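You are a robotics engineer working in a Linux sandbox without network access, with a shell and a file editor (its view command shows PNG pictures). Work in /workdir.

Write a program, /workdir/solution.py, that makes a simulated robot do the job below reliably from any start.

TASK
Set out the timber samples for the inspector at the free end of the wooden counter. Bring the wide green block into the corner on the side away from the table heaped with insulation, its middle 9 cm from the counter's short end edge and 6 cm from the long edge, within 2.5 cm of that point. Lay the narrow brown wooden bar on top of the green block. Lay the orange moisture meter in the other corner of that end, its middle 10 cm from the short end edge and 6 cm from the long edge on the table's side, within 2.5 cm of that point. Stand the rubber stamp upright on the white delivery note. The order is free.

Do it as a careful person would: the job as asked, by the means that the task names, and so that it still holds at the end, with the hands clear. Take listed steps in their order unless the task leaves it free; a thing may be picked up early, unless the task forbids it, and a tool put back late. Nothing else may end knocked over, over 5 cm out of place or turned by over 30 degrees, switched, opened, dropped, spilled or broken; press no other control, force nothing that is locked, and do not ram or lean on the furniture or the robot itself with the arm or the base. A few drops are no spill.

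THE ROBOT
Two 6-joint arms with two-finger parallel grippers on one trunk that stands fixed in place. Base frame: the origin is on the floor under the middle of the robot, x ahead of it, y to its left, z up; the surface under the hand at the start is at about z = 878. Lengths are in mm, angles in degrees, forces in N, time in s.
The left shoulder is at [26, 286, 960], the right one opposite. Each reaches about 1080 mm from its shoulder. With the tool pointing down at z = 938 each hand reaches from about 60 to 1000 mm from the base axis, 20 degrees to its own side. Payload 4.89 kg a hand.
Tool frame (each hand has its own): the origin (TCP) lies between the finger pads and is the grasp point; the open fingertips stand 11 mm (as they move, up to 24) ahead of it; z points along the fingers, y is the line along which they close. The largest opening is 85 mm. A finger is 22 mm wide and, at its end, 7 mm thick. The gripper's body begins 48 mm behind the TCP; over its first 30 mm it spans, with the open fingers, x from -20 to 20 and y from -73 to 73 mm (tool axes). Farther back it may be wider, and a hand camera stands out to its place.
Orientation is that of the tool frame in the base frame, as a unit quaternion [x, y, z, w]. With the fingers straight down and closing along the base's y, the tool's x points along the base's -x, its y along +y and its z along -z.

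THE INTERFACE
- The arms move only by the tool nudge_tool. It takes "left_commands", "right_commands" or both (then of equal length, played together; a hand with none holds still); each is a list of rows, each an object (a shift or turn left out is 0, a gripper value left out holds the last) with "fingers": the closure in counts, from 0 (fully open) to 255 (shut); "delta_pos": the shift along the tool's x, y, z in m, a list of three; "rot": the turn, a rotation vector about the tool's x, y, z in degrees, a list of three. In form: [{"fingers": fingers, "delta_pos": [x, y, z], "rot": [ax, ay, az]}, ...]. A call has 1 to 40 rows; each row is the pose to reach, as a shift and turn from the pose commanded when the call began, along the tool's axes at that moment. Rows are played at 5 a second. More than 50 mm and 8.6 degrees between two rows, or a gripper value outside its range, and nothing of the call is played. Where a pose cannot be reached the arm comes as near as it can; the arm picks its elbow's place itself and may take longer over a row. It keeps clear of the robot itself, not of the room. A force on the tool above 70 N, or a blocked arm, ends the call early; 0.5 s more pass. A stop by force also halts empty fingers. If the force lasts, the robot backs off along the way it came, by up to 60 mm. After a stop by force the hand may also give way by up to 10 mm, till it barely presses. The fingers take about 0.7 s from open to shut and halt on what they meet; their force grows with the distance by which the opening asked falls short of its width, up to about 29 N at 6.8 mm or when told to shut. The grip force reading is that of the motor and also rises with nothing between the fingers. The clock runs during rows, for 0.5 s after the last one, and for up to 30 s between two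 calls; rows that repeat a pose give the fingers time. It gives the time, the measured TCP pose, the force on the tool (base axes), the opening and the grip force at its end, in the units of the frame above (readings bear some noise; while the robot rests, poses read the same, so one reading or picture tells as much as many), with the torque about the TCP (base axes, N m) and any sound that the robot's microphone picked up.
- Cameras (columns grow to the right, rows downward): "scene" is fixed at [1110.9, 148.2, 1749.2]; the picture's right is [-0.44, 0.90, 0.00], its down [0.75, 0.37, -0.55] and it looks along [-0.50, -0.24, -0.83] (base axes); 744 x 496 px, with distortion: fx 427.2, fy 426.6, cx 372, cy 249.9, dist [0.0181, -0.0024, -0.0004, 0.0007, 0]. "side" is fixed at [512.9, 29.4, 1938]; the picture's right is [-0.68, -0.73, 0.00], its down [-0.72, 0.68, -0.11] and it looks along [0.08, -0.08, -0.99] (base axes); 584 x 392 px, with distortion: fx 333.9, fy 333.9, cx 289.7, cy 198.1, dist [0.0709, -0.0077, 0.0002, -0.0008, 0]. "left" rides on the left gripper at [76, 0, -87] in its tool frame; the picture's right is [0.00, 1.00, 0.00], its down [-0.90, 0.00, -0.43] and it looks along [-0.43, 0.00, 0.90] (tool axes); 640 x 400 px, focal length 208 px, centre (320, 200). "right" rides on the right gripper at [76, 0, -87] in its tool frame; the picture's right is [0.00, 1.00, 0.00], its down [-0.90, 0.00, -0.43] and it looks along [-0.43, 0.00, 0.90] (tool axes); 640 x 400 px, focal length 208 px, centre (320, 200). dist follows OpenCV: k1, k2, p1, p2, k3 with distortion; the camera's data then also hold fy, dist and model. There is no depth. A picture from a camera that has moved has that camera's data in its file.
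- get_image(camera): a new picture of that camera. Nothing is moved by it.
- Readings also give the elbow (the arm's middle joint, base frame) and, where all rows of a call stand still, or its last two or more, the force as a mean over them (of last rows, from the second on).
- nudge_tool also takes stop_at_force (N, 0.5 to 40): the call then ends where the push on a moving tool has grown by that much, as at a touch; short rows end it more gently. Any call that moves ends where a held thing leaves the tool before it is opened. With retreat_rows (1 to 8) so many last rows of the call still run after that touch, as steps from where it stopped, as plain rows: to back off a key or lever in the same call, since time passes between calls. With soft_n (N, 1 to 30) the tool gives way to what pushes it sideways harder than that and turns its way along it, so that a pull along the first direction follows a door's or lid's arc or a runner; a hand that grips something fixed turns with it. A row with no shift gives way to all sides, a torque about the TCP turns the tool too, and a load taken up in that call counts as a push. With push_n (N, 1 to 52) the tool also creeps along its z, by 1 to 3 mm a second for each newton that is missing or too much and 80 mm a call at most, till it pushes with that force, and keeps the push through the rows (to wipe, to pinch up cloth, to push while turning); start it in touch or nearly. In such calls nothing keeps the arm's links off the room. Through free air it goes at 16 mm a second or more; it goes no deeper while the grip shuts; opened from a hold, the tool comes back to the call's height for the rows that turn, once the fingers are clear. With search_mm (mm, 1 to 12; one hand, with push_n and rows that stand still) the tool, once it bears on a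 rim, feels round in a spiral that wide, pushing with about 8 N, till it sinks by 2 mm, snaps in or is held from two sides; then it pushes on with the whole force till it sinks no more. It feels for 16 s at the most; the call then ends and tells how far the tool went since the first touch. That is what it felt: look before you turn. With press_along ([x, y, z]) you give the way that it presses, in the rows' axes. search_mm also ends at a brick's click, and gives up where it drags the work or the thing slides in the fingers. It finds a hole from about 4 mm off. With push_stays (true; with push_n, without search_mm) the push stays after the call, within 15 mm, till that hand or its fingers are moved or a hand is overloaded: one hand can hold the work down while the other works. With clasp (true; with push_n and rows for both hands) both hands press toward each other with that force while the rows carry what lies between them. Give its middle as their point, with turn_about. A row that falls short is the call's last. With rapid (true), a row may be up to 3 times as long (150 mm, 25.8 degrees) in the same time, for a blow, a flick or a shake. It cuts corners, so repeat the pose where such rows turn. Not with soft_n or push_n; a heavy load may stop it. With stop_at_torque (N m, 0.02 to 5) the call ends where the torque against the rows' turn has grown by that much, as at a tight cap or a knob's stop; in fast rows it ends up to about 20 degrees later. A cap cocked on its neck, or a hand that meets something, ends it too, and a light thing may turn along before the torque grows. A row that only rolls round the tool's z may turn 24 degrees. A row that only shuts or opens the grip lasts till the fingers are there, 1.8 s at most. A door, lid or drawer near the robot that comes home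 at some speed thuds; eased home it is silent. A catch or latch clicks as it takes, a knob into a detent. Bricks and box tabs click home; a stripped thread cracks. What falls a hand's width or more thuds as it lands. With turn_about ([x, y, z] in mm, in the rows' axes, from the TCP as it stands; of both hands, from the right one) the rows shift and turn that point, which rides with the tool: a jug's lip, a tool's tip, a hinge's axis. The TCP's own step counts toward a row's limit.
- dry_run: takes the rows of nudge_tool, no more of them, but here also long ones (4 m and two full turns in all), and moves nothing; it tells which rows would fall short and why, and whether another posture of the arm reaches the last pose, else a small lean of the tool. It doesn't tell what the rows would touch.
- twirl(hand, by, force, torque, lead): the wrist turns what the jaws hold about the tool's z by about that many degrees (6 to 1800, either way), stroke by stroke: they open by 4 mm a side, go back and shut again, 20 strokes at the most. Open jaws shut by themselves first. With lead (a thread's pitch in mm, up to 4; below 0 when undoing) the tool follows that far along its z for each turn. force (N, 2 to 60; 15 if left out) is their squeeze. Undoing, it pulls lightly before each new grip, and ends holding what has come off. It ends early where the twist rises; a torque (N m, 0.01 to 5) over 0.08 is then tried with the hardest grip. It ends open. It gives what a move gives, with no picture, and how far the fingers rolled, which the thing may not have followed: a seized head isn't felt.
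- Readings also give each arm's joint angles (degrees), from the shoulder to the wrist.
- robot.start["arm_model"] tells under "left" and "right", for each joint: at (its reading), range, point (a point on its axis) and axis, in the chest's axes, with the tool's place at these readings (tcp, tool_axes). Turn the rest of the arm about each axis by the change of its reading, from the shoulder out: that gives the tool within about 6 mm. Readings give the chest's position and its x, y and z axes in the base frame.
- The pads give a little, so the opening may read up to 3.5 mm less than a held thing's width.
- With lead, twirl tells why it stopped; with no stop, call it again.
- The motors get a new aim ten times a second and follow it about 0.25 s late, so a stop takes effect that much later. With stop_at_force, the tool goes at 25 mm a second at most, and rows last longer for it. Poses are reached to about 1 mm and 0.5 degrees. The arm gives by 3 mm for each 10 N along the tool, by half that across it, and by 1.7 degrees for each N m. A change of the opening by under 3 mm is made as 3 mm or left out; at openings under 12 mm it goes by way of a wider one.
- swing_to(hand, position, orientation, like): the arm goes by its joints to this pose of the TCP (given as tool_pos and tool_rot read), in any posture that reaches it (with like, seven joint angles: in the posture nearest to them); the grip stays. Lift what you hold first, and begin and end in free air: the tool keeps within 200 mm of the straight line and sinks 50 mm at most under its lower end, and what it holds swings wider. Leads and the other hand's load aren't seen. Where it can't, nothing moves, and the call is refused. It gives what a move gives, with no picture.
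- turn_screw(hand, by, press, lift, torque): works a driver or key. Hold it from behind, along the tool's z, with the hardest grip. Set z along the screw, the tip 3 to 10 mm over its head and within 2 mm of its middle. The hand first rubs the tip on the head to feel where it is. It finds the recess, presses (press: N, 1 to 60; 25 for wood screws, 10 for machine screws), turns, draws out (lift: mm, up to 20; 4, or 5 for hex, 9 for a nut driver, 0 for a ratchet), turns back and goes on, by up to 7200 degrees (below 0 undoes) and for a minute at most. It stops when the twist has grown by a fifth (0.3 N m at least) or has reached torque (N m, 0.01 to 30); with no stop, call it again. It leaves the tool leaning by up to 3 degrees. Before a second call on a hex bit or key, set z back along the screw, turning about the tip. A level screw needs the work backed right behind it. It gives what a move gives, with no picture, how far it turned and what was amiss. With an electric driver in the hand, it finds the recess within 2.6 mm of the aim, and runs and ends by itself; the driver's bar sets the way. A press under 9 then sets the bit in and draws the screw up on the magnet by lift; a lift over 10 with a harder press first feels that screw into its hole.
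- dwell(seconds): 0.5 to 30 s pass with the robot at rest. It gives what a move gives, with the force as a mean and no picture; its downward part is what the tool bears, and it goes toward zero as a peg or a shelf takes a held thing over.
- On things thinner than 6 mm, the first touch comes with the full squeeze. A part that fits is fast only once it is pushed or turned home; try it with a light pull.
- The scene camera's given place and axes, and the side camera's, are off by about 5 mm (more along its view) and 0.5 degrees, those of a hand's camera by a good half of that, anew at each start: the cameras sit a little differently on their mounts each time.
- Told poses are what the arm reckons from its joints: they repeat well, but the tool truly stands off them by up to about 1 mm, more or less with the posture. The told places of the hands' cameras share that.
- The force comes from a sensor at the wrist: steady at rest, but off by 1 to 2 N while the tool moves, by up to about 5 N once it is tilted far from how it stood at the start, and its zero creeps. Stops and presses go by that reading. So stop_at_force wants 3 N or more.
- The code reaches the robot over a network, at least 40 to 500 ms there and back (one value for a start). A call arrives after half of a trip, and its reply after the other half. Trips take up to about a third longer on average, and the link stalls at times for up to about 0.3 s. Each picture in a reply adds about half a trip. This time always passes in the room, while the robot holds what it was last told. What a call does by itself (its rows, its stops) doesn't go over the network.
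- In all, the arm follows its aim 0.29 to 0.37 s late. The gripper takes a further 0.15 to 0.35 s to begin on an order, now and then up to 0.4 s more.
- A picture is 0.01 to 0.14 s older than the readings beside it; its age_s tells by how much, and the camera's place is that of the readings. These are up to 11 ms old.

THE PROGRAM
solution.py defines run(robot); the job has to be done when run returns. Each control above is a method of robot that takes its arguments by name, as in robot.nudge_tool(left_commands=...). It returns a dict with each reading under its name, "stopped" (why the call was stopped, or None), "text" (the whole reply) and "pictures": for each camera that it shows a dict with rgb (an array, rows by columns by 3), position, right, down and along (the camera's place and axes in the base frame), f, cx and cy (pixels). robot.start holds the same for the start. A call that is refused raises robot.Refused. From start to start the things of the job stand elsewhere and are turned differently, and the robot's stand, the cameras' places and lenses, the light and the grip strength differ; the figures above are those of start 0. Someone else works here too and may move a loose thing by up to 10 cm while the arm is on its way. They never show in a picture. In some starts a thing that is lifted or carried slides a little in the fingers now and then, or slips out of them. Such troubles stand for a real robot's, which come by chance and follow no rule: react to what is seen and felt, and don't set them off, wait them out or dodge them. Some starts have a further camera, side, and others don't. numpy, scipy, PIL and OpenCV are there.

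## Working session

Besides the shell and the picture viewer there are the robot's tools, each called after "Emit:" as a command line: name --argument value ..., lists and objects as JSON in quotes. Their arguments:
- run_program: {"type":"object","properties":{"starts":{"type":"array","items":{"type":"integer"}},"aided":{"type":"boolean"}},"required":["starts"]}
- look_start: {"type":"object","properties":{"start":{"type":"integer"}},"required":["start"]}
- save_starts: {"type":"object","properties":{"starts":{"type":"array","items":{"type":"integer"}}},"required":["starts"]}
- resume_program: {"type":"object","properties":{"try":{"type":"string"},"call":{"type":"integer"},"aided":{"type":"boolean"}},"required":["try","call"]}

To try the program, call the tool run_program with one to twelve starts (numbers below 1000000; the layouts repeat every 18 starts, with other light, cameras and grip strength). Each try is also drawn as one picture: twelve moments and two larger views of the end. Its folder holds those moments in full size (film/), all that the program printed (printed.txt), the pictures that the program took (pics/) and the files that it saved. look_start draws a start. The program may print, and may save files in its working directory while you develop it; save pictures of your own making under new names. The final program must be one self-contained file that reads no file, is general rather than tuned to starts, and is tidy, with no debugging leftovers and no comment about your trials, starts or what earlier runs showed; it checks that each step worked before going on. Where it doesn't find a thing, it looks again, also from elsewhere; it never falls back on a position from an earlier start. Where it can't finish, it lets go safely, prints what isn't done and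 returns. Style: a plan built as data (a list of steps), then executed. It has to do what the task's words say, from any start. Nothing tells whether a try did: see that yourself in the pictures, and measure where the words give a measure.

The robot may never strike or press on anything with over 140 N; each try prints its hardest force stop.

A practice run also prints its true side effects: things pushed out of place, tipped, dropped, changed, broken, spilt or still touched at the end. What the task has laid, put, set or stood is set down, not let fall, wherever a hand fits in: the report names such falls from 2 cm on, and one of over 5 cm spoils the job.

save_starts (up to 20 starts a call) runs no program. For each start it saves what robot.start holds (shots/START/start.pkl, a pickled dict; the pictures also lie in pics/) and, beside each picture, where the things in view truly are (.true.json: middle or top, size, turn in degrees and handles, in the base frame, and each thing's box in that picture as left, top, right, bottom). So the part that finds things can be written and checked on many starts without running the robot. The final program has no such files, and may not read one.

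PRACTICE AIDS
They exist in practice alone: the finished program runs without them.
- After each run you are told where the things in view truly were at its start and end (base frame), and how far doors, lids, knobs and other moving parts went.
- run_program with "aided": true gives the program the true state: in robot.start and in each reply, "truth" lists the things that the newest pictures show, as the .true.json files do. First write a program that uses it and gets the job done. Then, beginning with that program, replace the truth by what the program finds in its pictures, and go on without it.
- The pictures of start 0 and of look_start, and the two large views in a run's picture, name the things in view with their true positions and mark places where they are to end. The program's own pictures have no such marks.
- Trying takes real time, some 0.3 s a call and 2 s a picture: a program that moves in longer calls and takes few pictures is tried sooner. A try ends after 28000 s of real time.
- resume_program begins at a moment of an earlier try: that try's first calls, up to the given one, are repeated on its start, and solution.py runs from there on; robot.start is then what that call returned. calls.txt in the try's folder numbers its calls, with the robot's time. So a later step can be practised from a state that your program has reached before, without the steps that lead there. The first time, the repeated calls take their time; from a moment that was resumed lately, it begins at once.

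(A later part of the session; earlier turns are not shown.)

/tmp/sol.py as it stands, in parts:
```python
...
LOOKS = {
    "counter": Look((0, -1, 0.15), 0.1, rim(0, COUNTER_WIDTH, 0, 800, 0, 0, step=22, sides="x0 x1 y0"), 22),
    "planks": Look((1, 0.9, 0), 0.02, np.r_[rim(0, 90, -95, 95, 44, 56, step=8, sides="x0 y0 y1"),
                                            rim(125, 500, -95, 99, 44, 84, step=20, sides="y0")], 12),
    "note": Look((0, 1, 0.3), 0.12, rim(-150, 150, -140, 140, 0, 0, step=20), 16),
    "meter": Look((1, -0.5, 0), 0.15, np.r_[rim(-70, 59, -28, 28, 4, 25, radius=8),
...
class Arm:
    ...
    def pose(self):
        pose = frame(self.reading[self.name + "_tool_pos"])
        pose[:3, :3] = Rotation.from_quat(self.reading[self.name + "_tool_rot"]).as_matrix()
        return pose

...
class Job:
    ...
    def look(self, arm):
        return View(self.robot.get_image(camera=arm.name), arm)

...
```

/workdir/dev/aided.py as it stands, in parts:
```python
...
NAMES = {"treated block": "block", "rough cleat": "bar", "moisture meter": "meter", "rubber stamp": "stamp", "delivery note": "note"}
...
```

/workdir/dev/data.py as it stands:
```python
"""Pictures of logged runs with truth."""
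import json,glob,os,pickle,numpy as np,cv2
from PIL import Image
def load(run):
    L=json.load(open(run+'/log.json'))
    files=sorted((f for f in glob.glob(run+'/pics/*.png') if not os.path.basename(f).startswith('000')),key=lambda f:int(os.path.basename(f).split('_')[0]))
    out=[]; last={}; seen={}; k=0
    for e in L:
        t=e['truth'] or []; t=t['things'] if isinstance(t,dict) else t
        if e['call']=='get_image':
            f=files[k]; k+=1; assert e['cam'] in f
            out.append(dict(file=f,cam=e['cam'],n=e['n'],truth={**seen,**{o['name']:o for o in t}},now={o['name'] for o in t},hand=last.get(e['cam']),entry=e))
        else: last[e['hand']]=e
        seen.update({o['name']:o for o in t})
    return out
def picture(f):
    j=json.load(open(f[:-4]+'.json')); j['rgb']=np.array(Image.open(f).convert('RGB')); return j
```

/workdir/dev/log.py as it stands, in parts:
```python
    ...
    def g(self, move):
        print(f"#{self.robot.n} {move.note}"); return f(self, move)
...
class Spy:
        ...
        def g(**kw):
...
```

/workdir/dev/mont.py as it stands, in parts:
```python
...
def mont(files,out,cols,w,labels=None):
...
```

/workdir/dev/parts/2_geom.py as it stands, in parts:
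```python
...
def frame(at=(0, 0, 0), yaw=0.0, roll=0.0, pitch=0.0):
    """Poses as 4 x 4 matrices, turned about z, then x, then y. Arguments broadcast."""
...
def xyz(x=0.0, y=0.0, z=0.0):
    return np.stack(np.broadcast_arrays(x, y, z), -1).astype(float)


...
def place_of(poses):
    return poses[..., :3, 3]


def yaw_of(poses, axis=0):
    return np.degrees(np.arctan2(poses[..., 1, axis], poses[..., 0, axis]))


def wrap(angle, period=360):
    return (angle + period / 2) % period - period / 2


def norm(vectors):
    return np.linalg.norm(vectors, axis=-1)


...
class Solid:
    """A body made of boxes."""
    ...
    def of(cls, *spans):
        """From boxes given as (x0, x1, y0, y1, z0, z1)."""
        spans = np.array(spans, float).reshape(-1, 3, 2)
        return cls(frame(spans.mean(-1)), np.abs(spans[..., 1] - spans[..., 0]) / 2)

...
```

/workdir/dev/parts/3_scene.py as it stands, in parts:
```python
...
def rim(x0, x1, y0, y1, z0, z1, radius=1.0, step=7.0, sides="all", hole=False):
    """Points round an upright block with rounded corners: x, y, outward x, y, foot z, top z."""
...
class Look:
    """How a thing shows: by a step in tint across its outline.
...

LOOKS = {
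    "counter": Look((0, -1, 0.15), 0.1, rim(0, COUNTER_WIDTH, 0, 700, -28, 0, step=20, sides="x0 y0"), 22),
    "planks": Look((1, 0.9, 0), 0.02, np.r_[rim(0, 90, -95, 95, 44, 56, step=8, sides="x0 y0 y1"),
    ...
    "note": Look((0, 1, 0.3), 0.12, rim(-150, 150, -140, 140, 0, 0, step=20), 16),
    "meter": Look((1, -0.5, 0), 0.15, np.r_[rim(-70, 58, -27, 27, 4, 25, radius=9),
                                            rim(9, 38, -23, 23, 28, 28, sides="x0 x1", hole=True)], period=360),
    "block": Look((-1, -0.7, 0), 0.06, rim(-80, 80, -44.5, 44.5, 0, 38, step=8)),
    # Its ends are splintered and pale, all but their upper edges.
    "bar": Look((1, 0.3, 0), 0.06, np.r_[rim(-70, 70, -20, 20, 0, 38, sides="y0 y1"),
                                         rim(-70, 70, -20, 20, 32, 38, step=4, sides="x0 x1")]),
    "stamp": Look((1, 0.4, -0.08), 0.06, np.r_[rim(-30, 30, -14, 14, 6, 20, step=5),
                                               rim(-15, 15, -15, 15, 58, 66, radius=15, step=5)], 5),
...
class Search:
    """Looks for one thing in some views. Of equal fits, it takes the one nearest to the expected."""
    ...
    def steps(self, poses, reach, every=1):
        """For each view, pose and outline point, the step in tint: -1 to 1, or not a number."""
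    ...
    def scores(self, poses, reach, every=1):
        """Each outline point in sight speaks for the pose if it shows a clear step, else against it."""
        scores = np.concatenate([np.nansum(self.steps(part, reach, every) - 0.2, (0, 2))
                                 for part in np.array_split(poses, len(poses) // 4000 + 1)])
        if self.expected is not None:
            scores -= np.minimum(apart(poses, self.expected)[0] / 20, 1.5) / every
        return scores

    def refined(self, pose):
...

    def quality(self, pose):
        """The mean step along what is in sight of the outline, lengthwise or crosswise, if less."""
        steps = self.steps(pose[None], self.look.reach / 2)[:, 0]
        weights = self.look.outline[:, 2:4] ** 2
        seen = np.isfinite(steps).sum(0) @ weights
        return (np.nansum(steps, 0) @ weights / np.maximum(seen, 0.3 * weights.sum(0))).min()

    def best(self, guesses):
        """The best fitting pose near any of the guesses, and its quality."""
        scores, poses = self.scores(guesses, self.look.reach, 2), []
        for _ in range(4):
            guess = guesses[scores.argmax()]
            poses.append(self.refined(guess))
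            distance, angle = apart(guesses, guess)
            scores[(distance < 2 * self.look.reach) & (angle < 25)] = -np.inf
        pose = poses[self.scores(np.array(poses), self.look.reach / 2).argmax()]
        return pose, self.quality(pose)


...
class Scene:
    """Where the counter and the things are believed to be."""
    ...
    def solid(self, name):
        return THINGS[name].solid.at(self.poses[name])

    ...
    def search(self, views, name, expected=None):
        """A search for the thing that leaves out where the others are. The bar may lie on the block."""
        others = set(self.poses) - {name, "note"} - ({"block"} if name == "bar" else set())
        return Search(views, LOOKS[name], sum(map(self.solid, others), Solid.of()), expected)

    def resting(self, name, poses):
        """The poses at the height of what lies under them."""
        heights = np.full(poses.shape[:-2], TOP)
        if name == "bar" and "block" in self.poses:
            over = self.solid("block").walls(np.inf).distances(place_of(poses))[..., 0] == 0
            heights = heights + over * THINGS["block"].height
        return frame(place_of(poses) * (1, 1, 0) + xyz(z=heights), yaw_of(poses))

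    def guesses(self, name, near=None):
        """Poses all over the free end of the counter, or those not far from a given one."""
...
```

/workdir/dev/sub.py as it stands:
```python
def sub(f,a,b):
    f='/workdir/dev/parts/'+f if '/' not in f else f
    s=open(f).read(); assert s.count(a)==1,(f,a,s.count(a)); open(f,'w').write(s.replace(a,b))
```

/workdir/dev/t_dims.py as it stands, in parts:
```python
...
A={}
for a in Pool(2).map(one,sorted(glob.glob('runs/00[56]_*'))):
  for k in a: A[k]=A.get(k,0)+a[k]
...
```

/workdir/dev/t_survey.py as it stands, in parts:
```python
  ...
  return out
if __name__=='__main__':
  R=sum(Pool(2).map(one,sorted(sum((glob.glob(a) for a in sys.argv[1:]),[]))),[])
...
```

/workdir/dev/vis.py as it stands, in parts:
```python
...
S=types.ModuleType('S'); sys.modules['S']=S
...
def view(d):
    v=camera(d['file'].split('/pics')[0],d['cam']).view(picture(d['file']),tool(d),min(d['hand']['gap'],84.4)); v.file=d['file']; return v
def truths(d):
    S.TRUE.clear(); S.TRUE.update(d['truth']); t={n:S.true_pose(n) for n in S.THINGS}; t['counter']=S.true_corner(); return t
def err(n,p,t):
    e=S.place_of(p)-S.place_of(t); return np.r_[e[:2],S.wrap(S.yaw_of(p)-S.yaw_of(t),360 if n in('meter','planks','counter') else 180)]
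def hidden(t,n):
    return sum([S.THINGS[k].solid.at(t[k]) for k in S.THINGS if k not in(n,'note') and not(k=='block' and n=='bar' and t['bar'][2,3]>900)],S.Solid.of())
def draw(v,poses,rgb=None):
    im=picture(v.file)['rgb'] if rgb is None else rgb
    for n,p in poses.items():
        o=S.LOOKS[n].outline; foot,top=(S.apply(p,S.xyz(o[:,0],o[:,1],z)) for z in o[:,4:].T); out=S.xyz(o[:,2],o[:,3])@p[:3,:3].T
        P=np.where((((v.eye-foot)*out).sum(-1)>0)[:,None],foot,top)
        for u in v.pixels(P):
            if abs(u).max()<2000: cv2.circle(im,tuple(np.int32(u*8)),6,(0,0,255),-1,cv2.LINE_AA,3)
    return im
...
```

View /workdir/dev/m2.png

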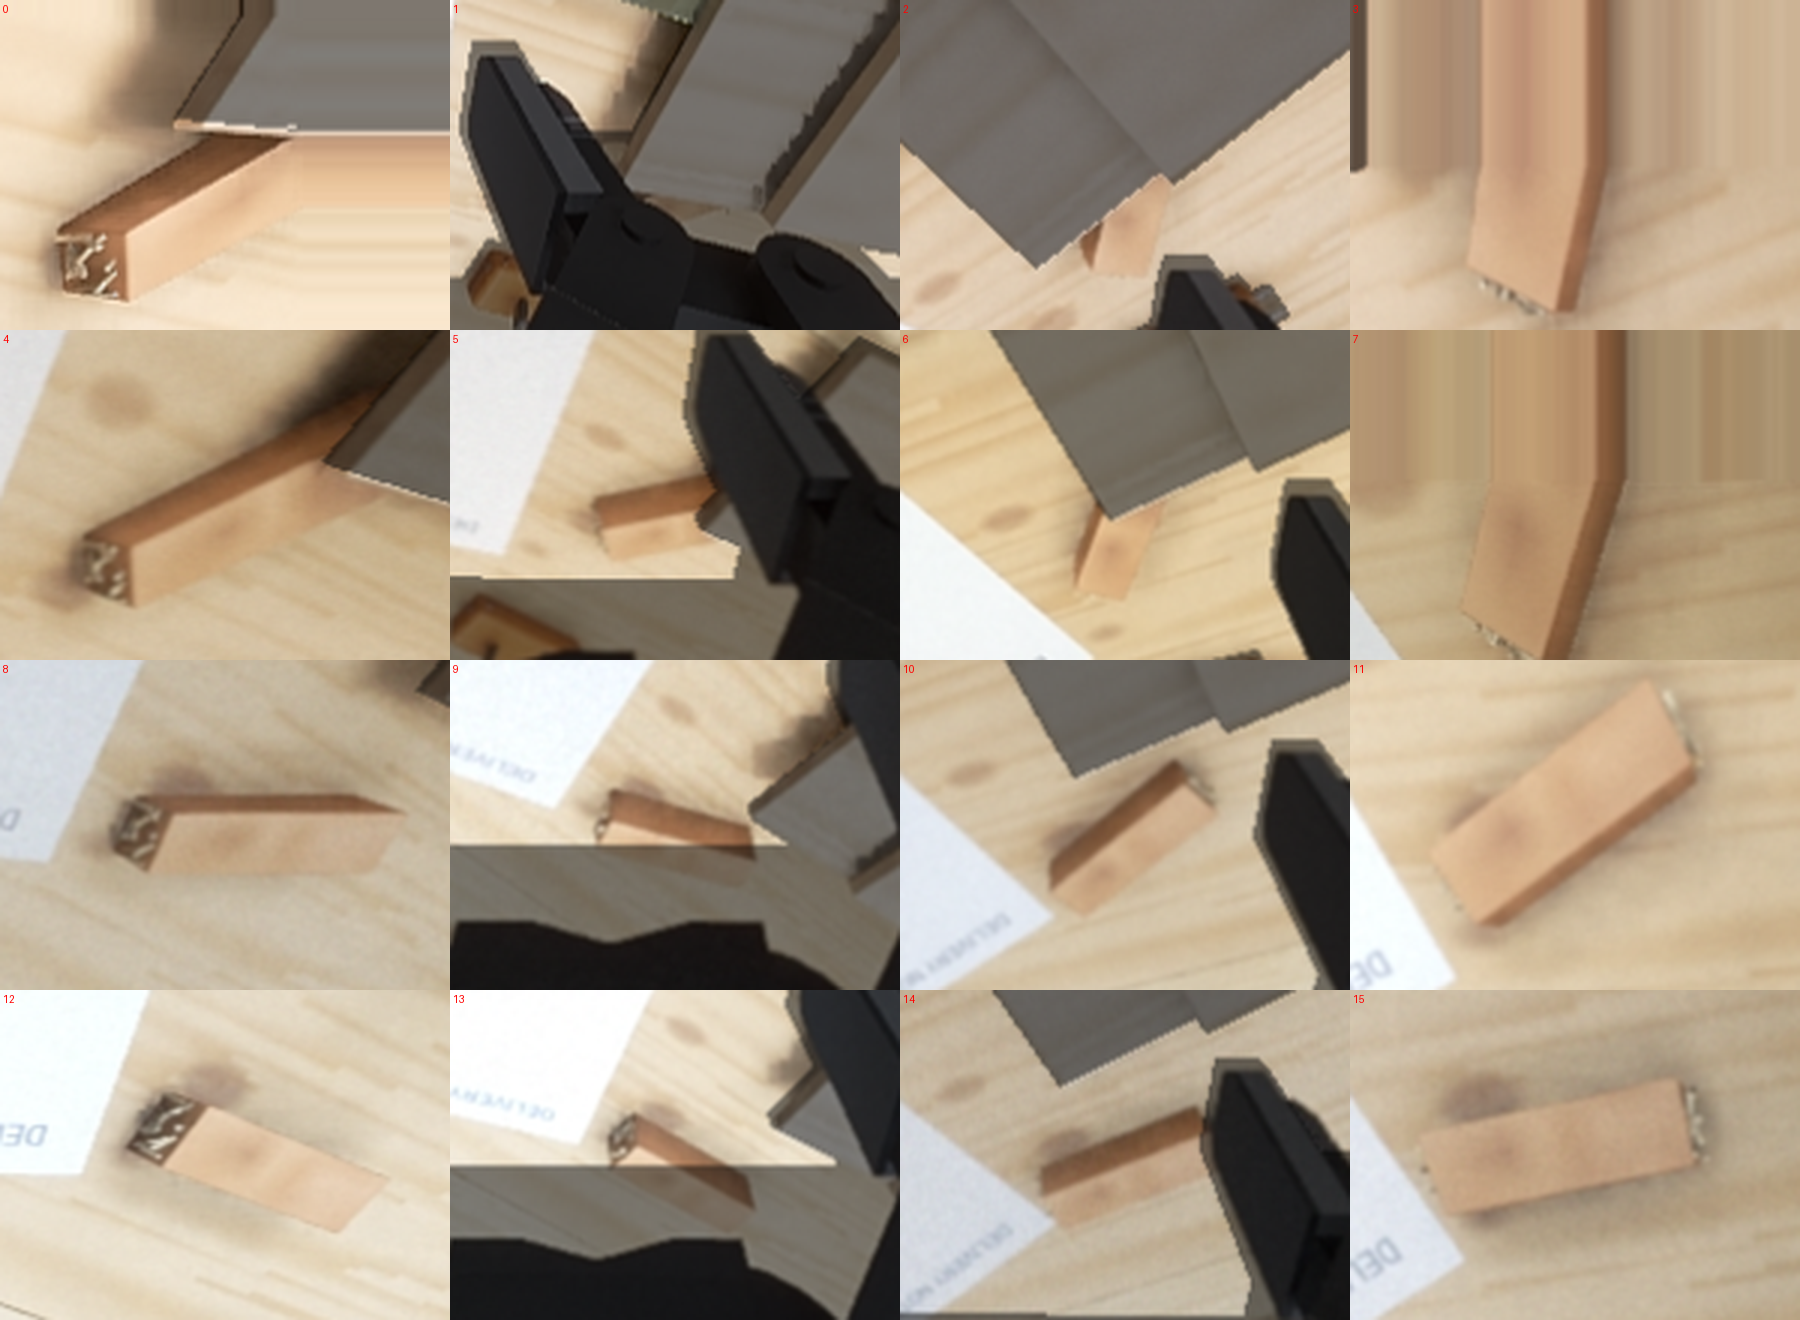

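```bash
cd /workdir; cat > dev/t_q.py <<'E'
from vis import *
from multiprocessing import Pool
import dataclasses
TINTS={'bar':[(1,.3,0),(1,.3,.08),(1,.5,0),(1,.5,.08),(1,.15,0),(1,.5,-.06)],'stamp':[(1,.4,-.08),(1,.4,0),(1,.2,-.08),(1,.55,-.08),(1,.4,-.16),(1,.2,0)],'meter':[(1,-.5,0)],'block':[(-1,-.7,0)]}
def meas(s,p):
    st=s.steps(p[None],s.look.reach/2)[:,0]; N=st.shape[1]; seen=np.isfinite(st).sum()
    return s.quality(p), np.nansum(st-.2)/N, np.nansum(st)/(seen+.3*N)
def one(run):
  out=[]
  for d in load(run):
    if d['hand']['pos'][2]>1060 or d['hand']['gap']<66: continue
    t=truths(d); n=min(('stamp','bar','meter','block'),key=lambda n:np.linalg.norm(S.place_of(t[n])[:2]-d['hand']['pos'][:2])-(n=='block')*20-(n=='bar')*21*(t['bar'][2,3]>900))
    v=view(d); sc=S.Scene(); sc.corner=t['counter']; sc.poses={k:t[k] for k in S.THINGS}; g=sc.guesses(n,t[n]); g=g[abs(S.wrap(S.yaw_of(g)-S.yaw_of(t[n]),180))<40]
    hid=sum([sc.solid(k) for k in sc.poses if k not in(n,'note') and (k,n)!=('block','bar')],S.Solid.of())
    for k,tint in enumerate(TINTS[n]):
      L=dataclasses.replace(S.LOOKS[n],tint=tint)
      s=S.Search([v],L,hid); p,_=s.best(g); f=S.Search([v],L,hid+sc.solid(n)); pf,_=f.best(g)
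      out.append((n,k,S.norm(err(n,p,t[n])[:2]),*meas(s,p),*meas(f,pf)))
  return out
if __name__=='__main__':
  R=sum(Pool(2).map(one,sorted(glob.glob('runs/00[56]_*'))),[])
  for n in TINTS:
    for k,tint in enumerate(TINTS[n]):
      r=np.array([a[2:] for a in R if a[:2]==(n,k)])
      print(n,tint,len(r),'err',np.percentile(r[:,0],[50,100]),*[f"| {np.percentile(r[:,1+j],[0,5,50])} {np.percentile(r[:,4+j],[95,100])}" for j in range(3)])
E
time dev/py dev/t_q.py
```

```text
bar (1, 0.3, 0) 69 err [1.33 2.59] | [0.09 0.43 0.59] [0.31 0.41] | [0.22 0.24 0.35] [0.1  0.18] | [0.34 0.38 0.44] [0.24 0.31]
bar (1, 0.3, 0.08) 69 err [1.01 2.06] | [0.09 0.46 0.58] [0.3  0.43] | [0.2  0.23 0.36] [0.11 0.2 ] | [0.35 0.37 0.44] [0.24 0.32]
bar (1, 0.5, 0) 69 err [1.29 2.54] | [0.09 0.43 0.56] [0.26 0.34] | [0.2  0.22 0.33] [0.09 0.14] | [0.32 0.36 0.42] [0.22 0.27]
bar (1, 0.5, 0.08) 69 err [0.96 1.91] | [0.08 0.41 0.54] [0.23 0.39] | [0.18 0.21 0.33] [0.1  0.17] | [0.32 0.35 0.41] [0.23 0.3 ]
bar (1, 0.15, 0) 69 err [1.42 2.61] | [0.09 0.47 0.6 ] [0.35 0.42] | [0.23 0.26 0.38] [0.13 0.2 ] | [0.35 0.4  0.45] [0.26 0.32]
bar (1, 0.5, -0.06) 69 err [1.58 2.75] | [0.09 0.36 0.57] [0.31 0.4 ] | [0.18 0.22 0.32] [0.1  0.12] | [0.29 0.36 0.43] [0.24 0.27]
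stamp (1, 0.4, -0.08) 47 err [0.67 2.28] | [0.41 0.49 0.64] [0.32 0.42] | [0.31 0.38 0.46] [0.09 0.11] | [0.4  0.44 0.51] [0.24 0.25]
stamp (1, 0.4, 0) 47 err [0.69 2.07] | [0.37 0.45 0.61] [0.27 0.36] | [0.27 0.33 0.43] [0.07 0.08] | [0.36 0.41 0.48] [0.21 0.23]
stamp (1, 0.2, -0.08) 47 err [0.67 2.37] | [0.43 0.5  0.66] [0.37 0.46] | [0.34 0.39 0.49] [0.1  0.12] | [0.42 0.45 0.53] [0.25 0.27]
stamp (1, 0.55, -0.08) 47 err [0.69 2.19] | [0.4  0.47 0.62] [0.32 0.43] | [0.29 0.36 0.44] [0.09 0.1 ] | [0.38 0.43 0.49] [0.23 0.25]
stamp (1, 0.4, -0.16) 47 err [0.81 2.94] | [0.42 0.51 0.66] [0.42 0.49] | [0.33 0.4  0.48] [0.11 0.14] | [0.41 0.46 0.53] [0.26 0.29]
stamp (1, 0.2, 0) 47 err [0.69 2.13] | [0.4  0.47 0.64] [0.27 0.39] | [0.3  0.36 0.46] [0.07 0.07] | [0.38 0.43 0.51] [0.21 0.23]
meter (1, -0.5, 0) 72 err [ 1.28 78.26] | [0.28 0.32 0.55] [0.21 0.33] | [0.16 0.23 0.41] [0.09 0.13] | [0.31 0.37 0.47] [0.24 0.31]
block (-1, -0.7, 0) 83 err [0.85 2.15] | [0.38 0.57 0.67] [0.19 0.21] | [0.25 0.26 0.35] [0.07 0.1 ] | [0.42 0.43 0.49] [0.21 0.26]
real	1m10.844s
user	2m9.555s
sys	0m1.695s
```

```bash
cd /workdir; cat > /tmp/e.py <<'E'
from sub import sub
f='3_scene.py'
sub(f,'Look((1, 0.3, 0), 0.06','Look((1, 0.45, 0.02), 0.06')
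sub(f,'Look((1, 0.4, -0.08), 0.06','Look((1, 0.3, 0), 0.06')
s=open('dev/parts/3_scene.py').read()
a=s.index('    def quality'); b=s.index('    def best')
s=s[:a]+'''    def quality(self, pose):
        """The mean step along the outline, marked down where little of it is in sight."""
        steps = self.steps(pose[None], self.look.reach / 2)
        return np.nansum(steps) / (np.isfinite(steps).sum() + 0.3 * len(self.look.outline))

'''+s[b:]
open('dev/parts/3_scene.py','w').write(s)
E
dev/py /tmp/e.py
cat > dev/t_track.py <<'E'
from vis import *
import pickle
from multiprocessing import Pool
def one(run):
  out=[]; rng=np.random.default_rng(0)
  for d in load(run):
    if d['hand']['pos'][2]>1060: continue
    t=truths(d); n=min(('stamp','bar','meter','block'),key=lambda n:np.linalg.norm(S.place_of(t[n])[:2]-d['hand']['pos'][:2])-(n=='block')*20-(n=='bar')*21*(t['bar'][2,3]>900))
    if not any(S.NAMES.get(k)==n for k in d['now']): continue
    v=view(d); t0=time.process_time(); sc=S.Scene(); sc.corner=t['counter']; sc.poses={k:t[k] for k in S.THINGS}
    ex=sc.resting(n,t[n]@S.frame(S.xyz(*rng.uniform(-3,3,2))))
    if abs(ex[2,3]-t[n][2,3])>3: continue
    s=sc.search([v],n,ex); g=sc.guesses(n,ex); p,q=s.best(g); dt=time.process_time()-t0
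    s.images=[(v,v.tint(s.look.tint,hidden(t,n)+sc.solid(n)))]; pf,qf=s.best(g)
    out.append(dict(file=d['file'],n=n,e=err(n,p,t[n]),q=q,qf=qf,pf=pf,dt=dt,p=p,t=t[n],gap=d['hand']['gap'],d=d))
  return out
if __name__=='__main__':
  R=sum(Pool(2).map(one,sorted(sum((glob.glob(a) for a in sys.argv[1:]),[]))),[])
  pickle.dump(R,open('/tmp/track.pkl','wb'))
  for n in('stamp','bar','meter','block'):
    r=[a for a in R if a['n']==n]; e=np.array([a['e'] for a in r])
    print(n,len(r),'err',np.percentile(S.norm(e[:,:2]),[50,90,99,100]),'yaw',np.percentile(abs(e[:,2]),[50,90,100]),'q',np.percentile([a['q'] for a in r],[0,2,10,50]),'false',np.percentile([a['qf'] for a in r],[50,90,98,100]),'t',np.mean([a['dt'] for a in r]).round(2))
  bad=sorted(R,key=lambda a:-S.norm(a['e'][:2]))[:3]+sorted(R,key=lambda a:a['q'])[:3]; fa=sorted(R,key=lambda a:-a['qf'])[:3]
  mont([draw(view(a['d']),{a['n']:a['p']}) for a in bad]+[draw(view(a['d']),{a['n']:a['pf']}) for a in fa],'dev/m1.png',3,560,[f"{a['file'][5:]} {a['e']} q {a['q']:.2f} {a['qf']:.2f}" for a in bad+fa])
E
time dev/py dev/t_track.py 'runs/00[56]_*'
```

```text
stamp 49 err [0.78 1.6  2.1  2.17] yaw [0.95 3.66 5.47] q [0.37 0.4  0.44 0.5 ] false [0.11 0.2  0.24 0.25] t 0.14
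bar 88 err [ 1.14  1.91 10.23 11.92] yaw [0.27 0.79 1.85] q [0.31 0.32 0.36 0.41] false [0.16 0.21 0.24 0.29] t 0.13
meter 74 err [ 1.2   2.8  66.58 78.26] yaw [  0.41   1.72 179.85] q [0.31 0.35 0.38 0.47] false [0.18 0.24 0.26 0.31] t 0.22
block 188 err [0.78 1.5  2.16 3.03] yaw [0.27 0.62 2.31] q [0.33 0.38 0.43 0.47] false [0.15 0.21 0.23 0.25] t 0.14
real	1m9.081s
user	2m8.966s
sys	0m1.810s
```

View /workdir/dev/m1.png

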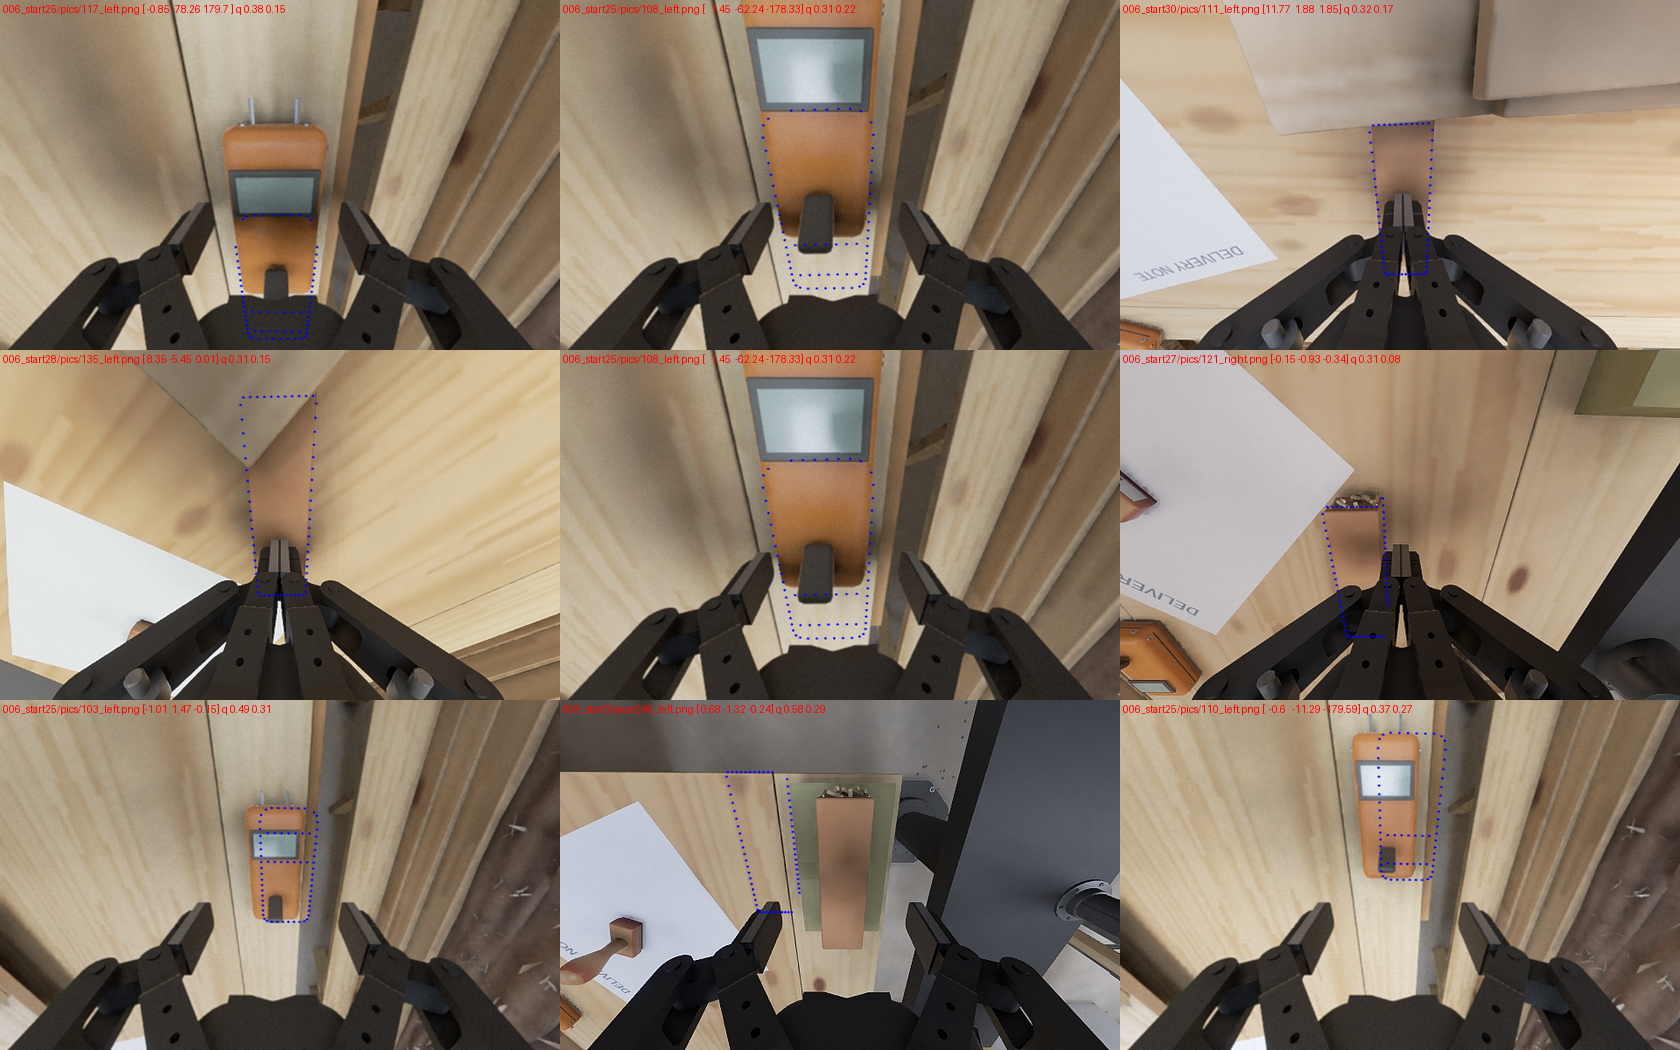

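```bash
cd /workdir; cat > /tmp/a.py <<'E'
from vis import *
import pickle
R=pickle.load(open('/tmp/track.pkl','rb'))
for a in R:
  if a['n']=='meter' and abs(a['e'][2])>20:
    d=a['d']; t=truths(d); v=view(d); sc=S.Scene(); sc.corner=t['counter']; sc.poses={k:t[k] for k in S.THINGS}
    s=sc.search([v],'meter'); P=np.array([t['meter'],a['p']])
    print(a['file'],S.yaw_of(P),s.scores(P,7,2),s.scores(P,3.5),s.scores(P,2)); g=sc.guesses('meter',t['meter']); print(len(g),np.unique(S.yaw_of(g).round())[[0,-1]],S.LOOKS['meter'].period)
    print(s.steps(P[:1],3.5)[0,0])
E
dev/py /tmp/a.py
```

```text
runs/006_start25/pics/108_left.png [ 90.   -88.33] [5.57 7.03] [21.03 10.86] [21.08 12.51]
12083 [-176.  176.] 360
[ 0.75  0.78  0.77  0.06  0.19  0.15  0.68  0.77   nan   nan   nan   nan   nan   nan   nan   nan  0.76  0.79  0.79  0.78  0.75  0.74  0.75  0.76  0.77  0.77  0.76  0.75  0.64  0.63  0.61  0.62  0.74
   nan   nan  0.78   nan   nan   nan   nan  0.76  0.75  0.73  0.73  0.72  0.71  0.7  -0.63 -0.61 -0.61 -0.61  0.67   nan   nan  0.78  0.77  0.76  0.75  0.75  0.75  0.78  0.8   0.8   0.77  0.76  0.76
  0.76  0.79]
runs/006_start25/pics/110_left.png [ 90.   -89.59] [11.53  4.19] [31.35 19.17] [31.94 23.67]
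12083 [-176.  176.] 360
[ 0.73  0.73  0.73  0.74  0.74  0.75  0.76  0.75  0.75  0.73  0.77  0.73  0.75  0.79  0.77  0.75  0.72  0.74  0.74  0.74  0.74  0.74  0.74  0.76  0.76  0.76  0.75  0.75  0.68  0.68  0.67  0.68  0.73
  0.74  0.75  0.75  0.75  0.75  0.74  0.75  0.74  0.74  0.73  0.71  0.72  0.72  0.7  -0.53 -0.55 -0.57 -0.55  0.69  0.72  0.73  0.77  0.76  0.76  0.76  0.76  0.77  0.78  0.76  0.73  0.7   0.7   0.69
  0.7   0.74]
runs/006_start25/pics/112_left.png [ 90.   -90.15] [10.93  4.51] [30.49 21.17] [30.8  22.02]
12083 [-176.  176.] 360
[ 0.71  0.7   0.68 -0.01 -0.07  0.63  0.74  0.74  0.75  0.76  0.79  0.76  0.76  0.77  0.78  0.75  0.7   0.74  0.75  0.75  0.75  0.74  0.75  0.75  0.75  0.76  0.75  0.7   0.63  0.64  0.63  0.63  0.72
  0.72  0.75  0.75  0.76  0.76  0.76  0.76  0.76  0.76  0.75  0.74  0.73  0.73  0.48 -0.39 -0.38 -0.39 -0.29  0.73  0.72  0.72  0.8   0.8   0.79  0.77  0.76  0.75  0.76  0.76  0.77  0.77  0.77  0.76
  0.76  0.76]
runs/006_start25/pics/117_left.png [ 90.  -90.3] [6.83 4.74] [18.92 11.  ] [22.89 10.38]
12083 [-176.  176.] 360
[  nan   nan   nan   nan   nan   nan   nan   nan  0.77  0.77  0.8   0.77  0.77  0.77  0.79  0.77   nan   nan   nan   nan   nan  0.76  0.75  0.75  0.76  0.76  0.75  0.13  0.17 -0.18  0.08  0.15  0.73
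  0.71  0.73   nan   nan   nan   nan   nan  0.78  0.78  0.78  0.78  0.77  0.76 -0.53 -0.57 -0.57 -0.59 -0.55  0.73  0.7   0.73  0.85  0.86  0.86  0.85  0.84  0.83  0.84  0.79  0.82  0.82  0.83  0.84
  0.83  0.82]
```

```bash
cd /workdir; cat > /tmp/e.py <<'E'
from sub import sub
f='3_scene.py'
sub(f,'''np.r_[rim(-70, 58, -27, 27, 4, 25, radius=9),
                                            rim(9, 38''','''np.r_[rim(-70, 8, -27, 27, 4, 25, radius=9, sides="x0 y0 y1"),
                                            rim(38, 58, -27, 27, 4, 25, radius=9, sides="x1 y0 y1"),
                                            rim(9, 38''')
sub(f,'''        scores, poses = self.scores(guesses, self.look.reach, 2), []
        for _ in range(4):
''','''        scores = self.scores(guesses, self.look.reach, 2)
        poses = [] if self.expected is None else [self.refined(self.expected)]
        for _ in range(8):
''')
E
dev/py /tmp/e.py; dev/py - <<'E'
from vis import *
print(S.LOOKS['meter'].outline[:,:4].round(1)[8:40])
E
```

```text
[[-65.8 -25.6  -0.5  -0.8]
 [-60.2 -27.    0.   -1. ]
 [-53.8 -27.    0.   -1. ]
 [-47.2 -27.    0.   -1. ]
 [-40.8 -27.    0.   -1. ]
 [-34.2 -27.    0.   -1. ]
 [-27.8 -27.    0.   -1. ]
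 [-21.2 -27.    0.   -1. ]
 [-14.8 -27.    0.   -1. ]
 [ -8.2 -27.    0.   -1. ]
 [ -1.8 -27.    0.   -1. ]
 [  3.8 -25.6   0.5  -0.8]
 [-65.8  25.6  -0.5   0.8]
 [-60.2  27.    0.    1. ]
 [-53.8  27.    0.    1. ]
 [-47.2  27.    0.    1. ]
 [-40.8  27.    0.    1. ]
 [-34.2  27.    0.    1. ]
 [-27.8  27.    0.    1. ]
 [-21.2  27.    0.    1. ]
 [-14.8  27.    0.    1. ]
 [ -8.2  27.    0.    1. ]
 [ -1.8  27.    0.    1. ]
 [  3.8  25.6   0.5   0.8]
 [ 56.6 -22.8   0.8  -0.5]
 [ 58.  -16.9   1.    0. ]
 [ 58.  -10.1   1.    0. ]
 [ 58.   -3.4   1.    0. ]
 [ 58.    3.4   1.    0. ]
 [ 58.   10.1   1.    0. ]
 [ 58.   16.9   1.    0. ]
 [ 56.6  22.8   0.8   0.5]]
```

```bash
cd /workdir; cat > /tmp/e.py <<'E'
from sub import sub
f='3_scene.py'
sub(f,'''np.r_[rim(-70, 8, -27, 27, 4, 25, radius=9, sides="x0 y0 y1"),
                                            rim(38, 58, -27, 27, 4, 25, radius=9, sides="x1 y0 y1"),
                                            rim(9, 38''','''np.r_[METER_CASE[np.abs(METER_CASE[:, 0] - 23.5) > 18],
                                            rim(9, 38''')
sub(f,'''LOOKS = {
''','''METER_CASE = rim(-70, 58, -27, 27, 4, 25, radius=9)

LOOKS = {
''')
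sub(f,'''    "meter": Look(''','''    # The case but for the thin strips beside the display, and the display.
    "meter": Look(''')
E
dev/py /tmp/e.py; time dev/py dev/t_track.py 'runs/00[56]_*'
```

```text
stamp 49 err [0.75 1.6  2.13 2.17] yaw [0.95 3.63 5.62] q [0.37 0.4  0.44 0.5 ] false [0.01 0.2  0.24 0.25] t 0.18
bar 88 err [ 1.13  1.84  3.54 11.92] yaw [0.27 0.75 1.85] q [0.3  0.32 0.36 0.41] false [0.16 0.21 0.24 0.29] t 0.16
meter 74 err [1.15 2.05 3.09 4.04] yaw [0.34 1.43 2.46] q [0.42 0.43 0.5  0.54] false [0.19 0.22 0.28 0.29] t 0.23
block 188 err [0.78 1.5  2.32 3.02] yaw [0.23 0.6  2.31] q [0.33 0.38 0.43 0.47] false [0.16 0.21 0.23 0.25] t 0.18
real	1m22.499s
user	2m35.408s
sys	0m1.901s
```

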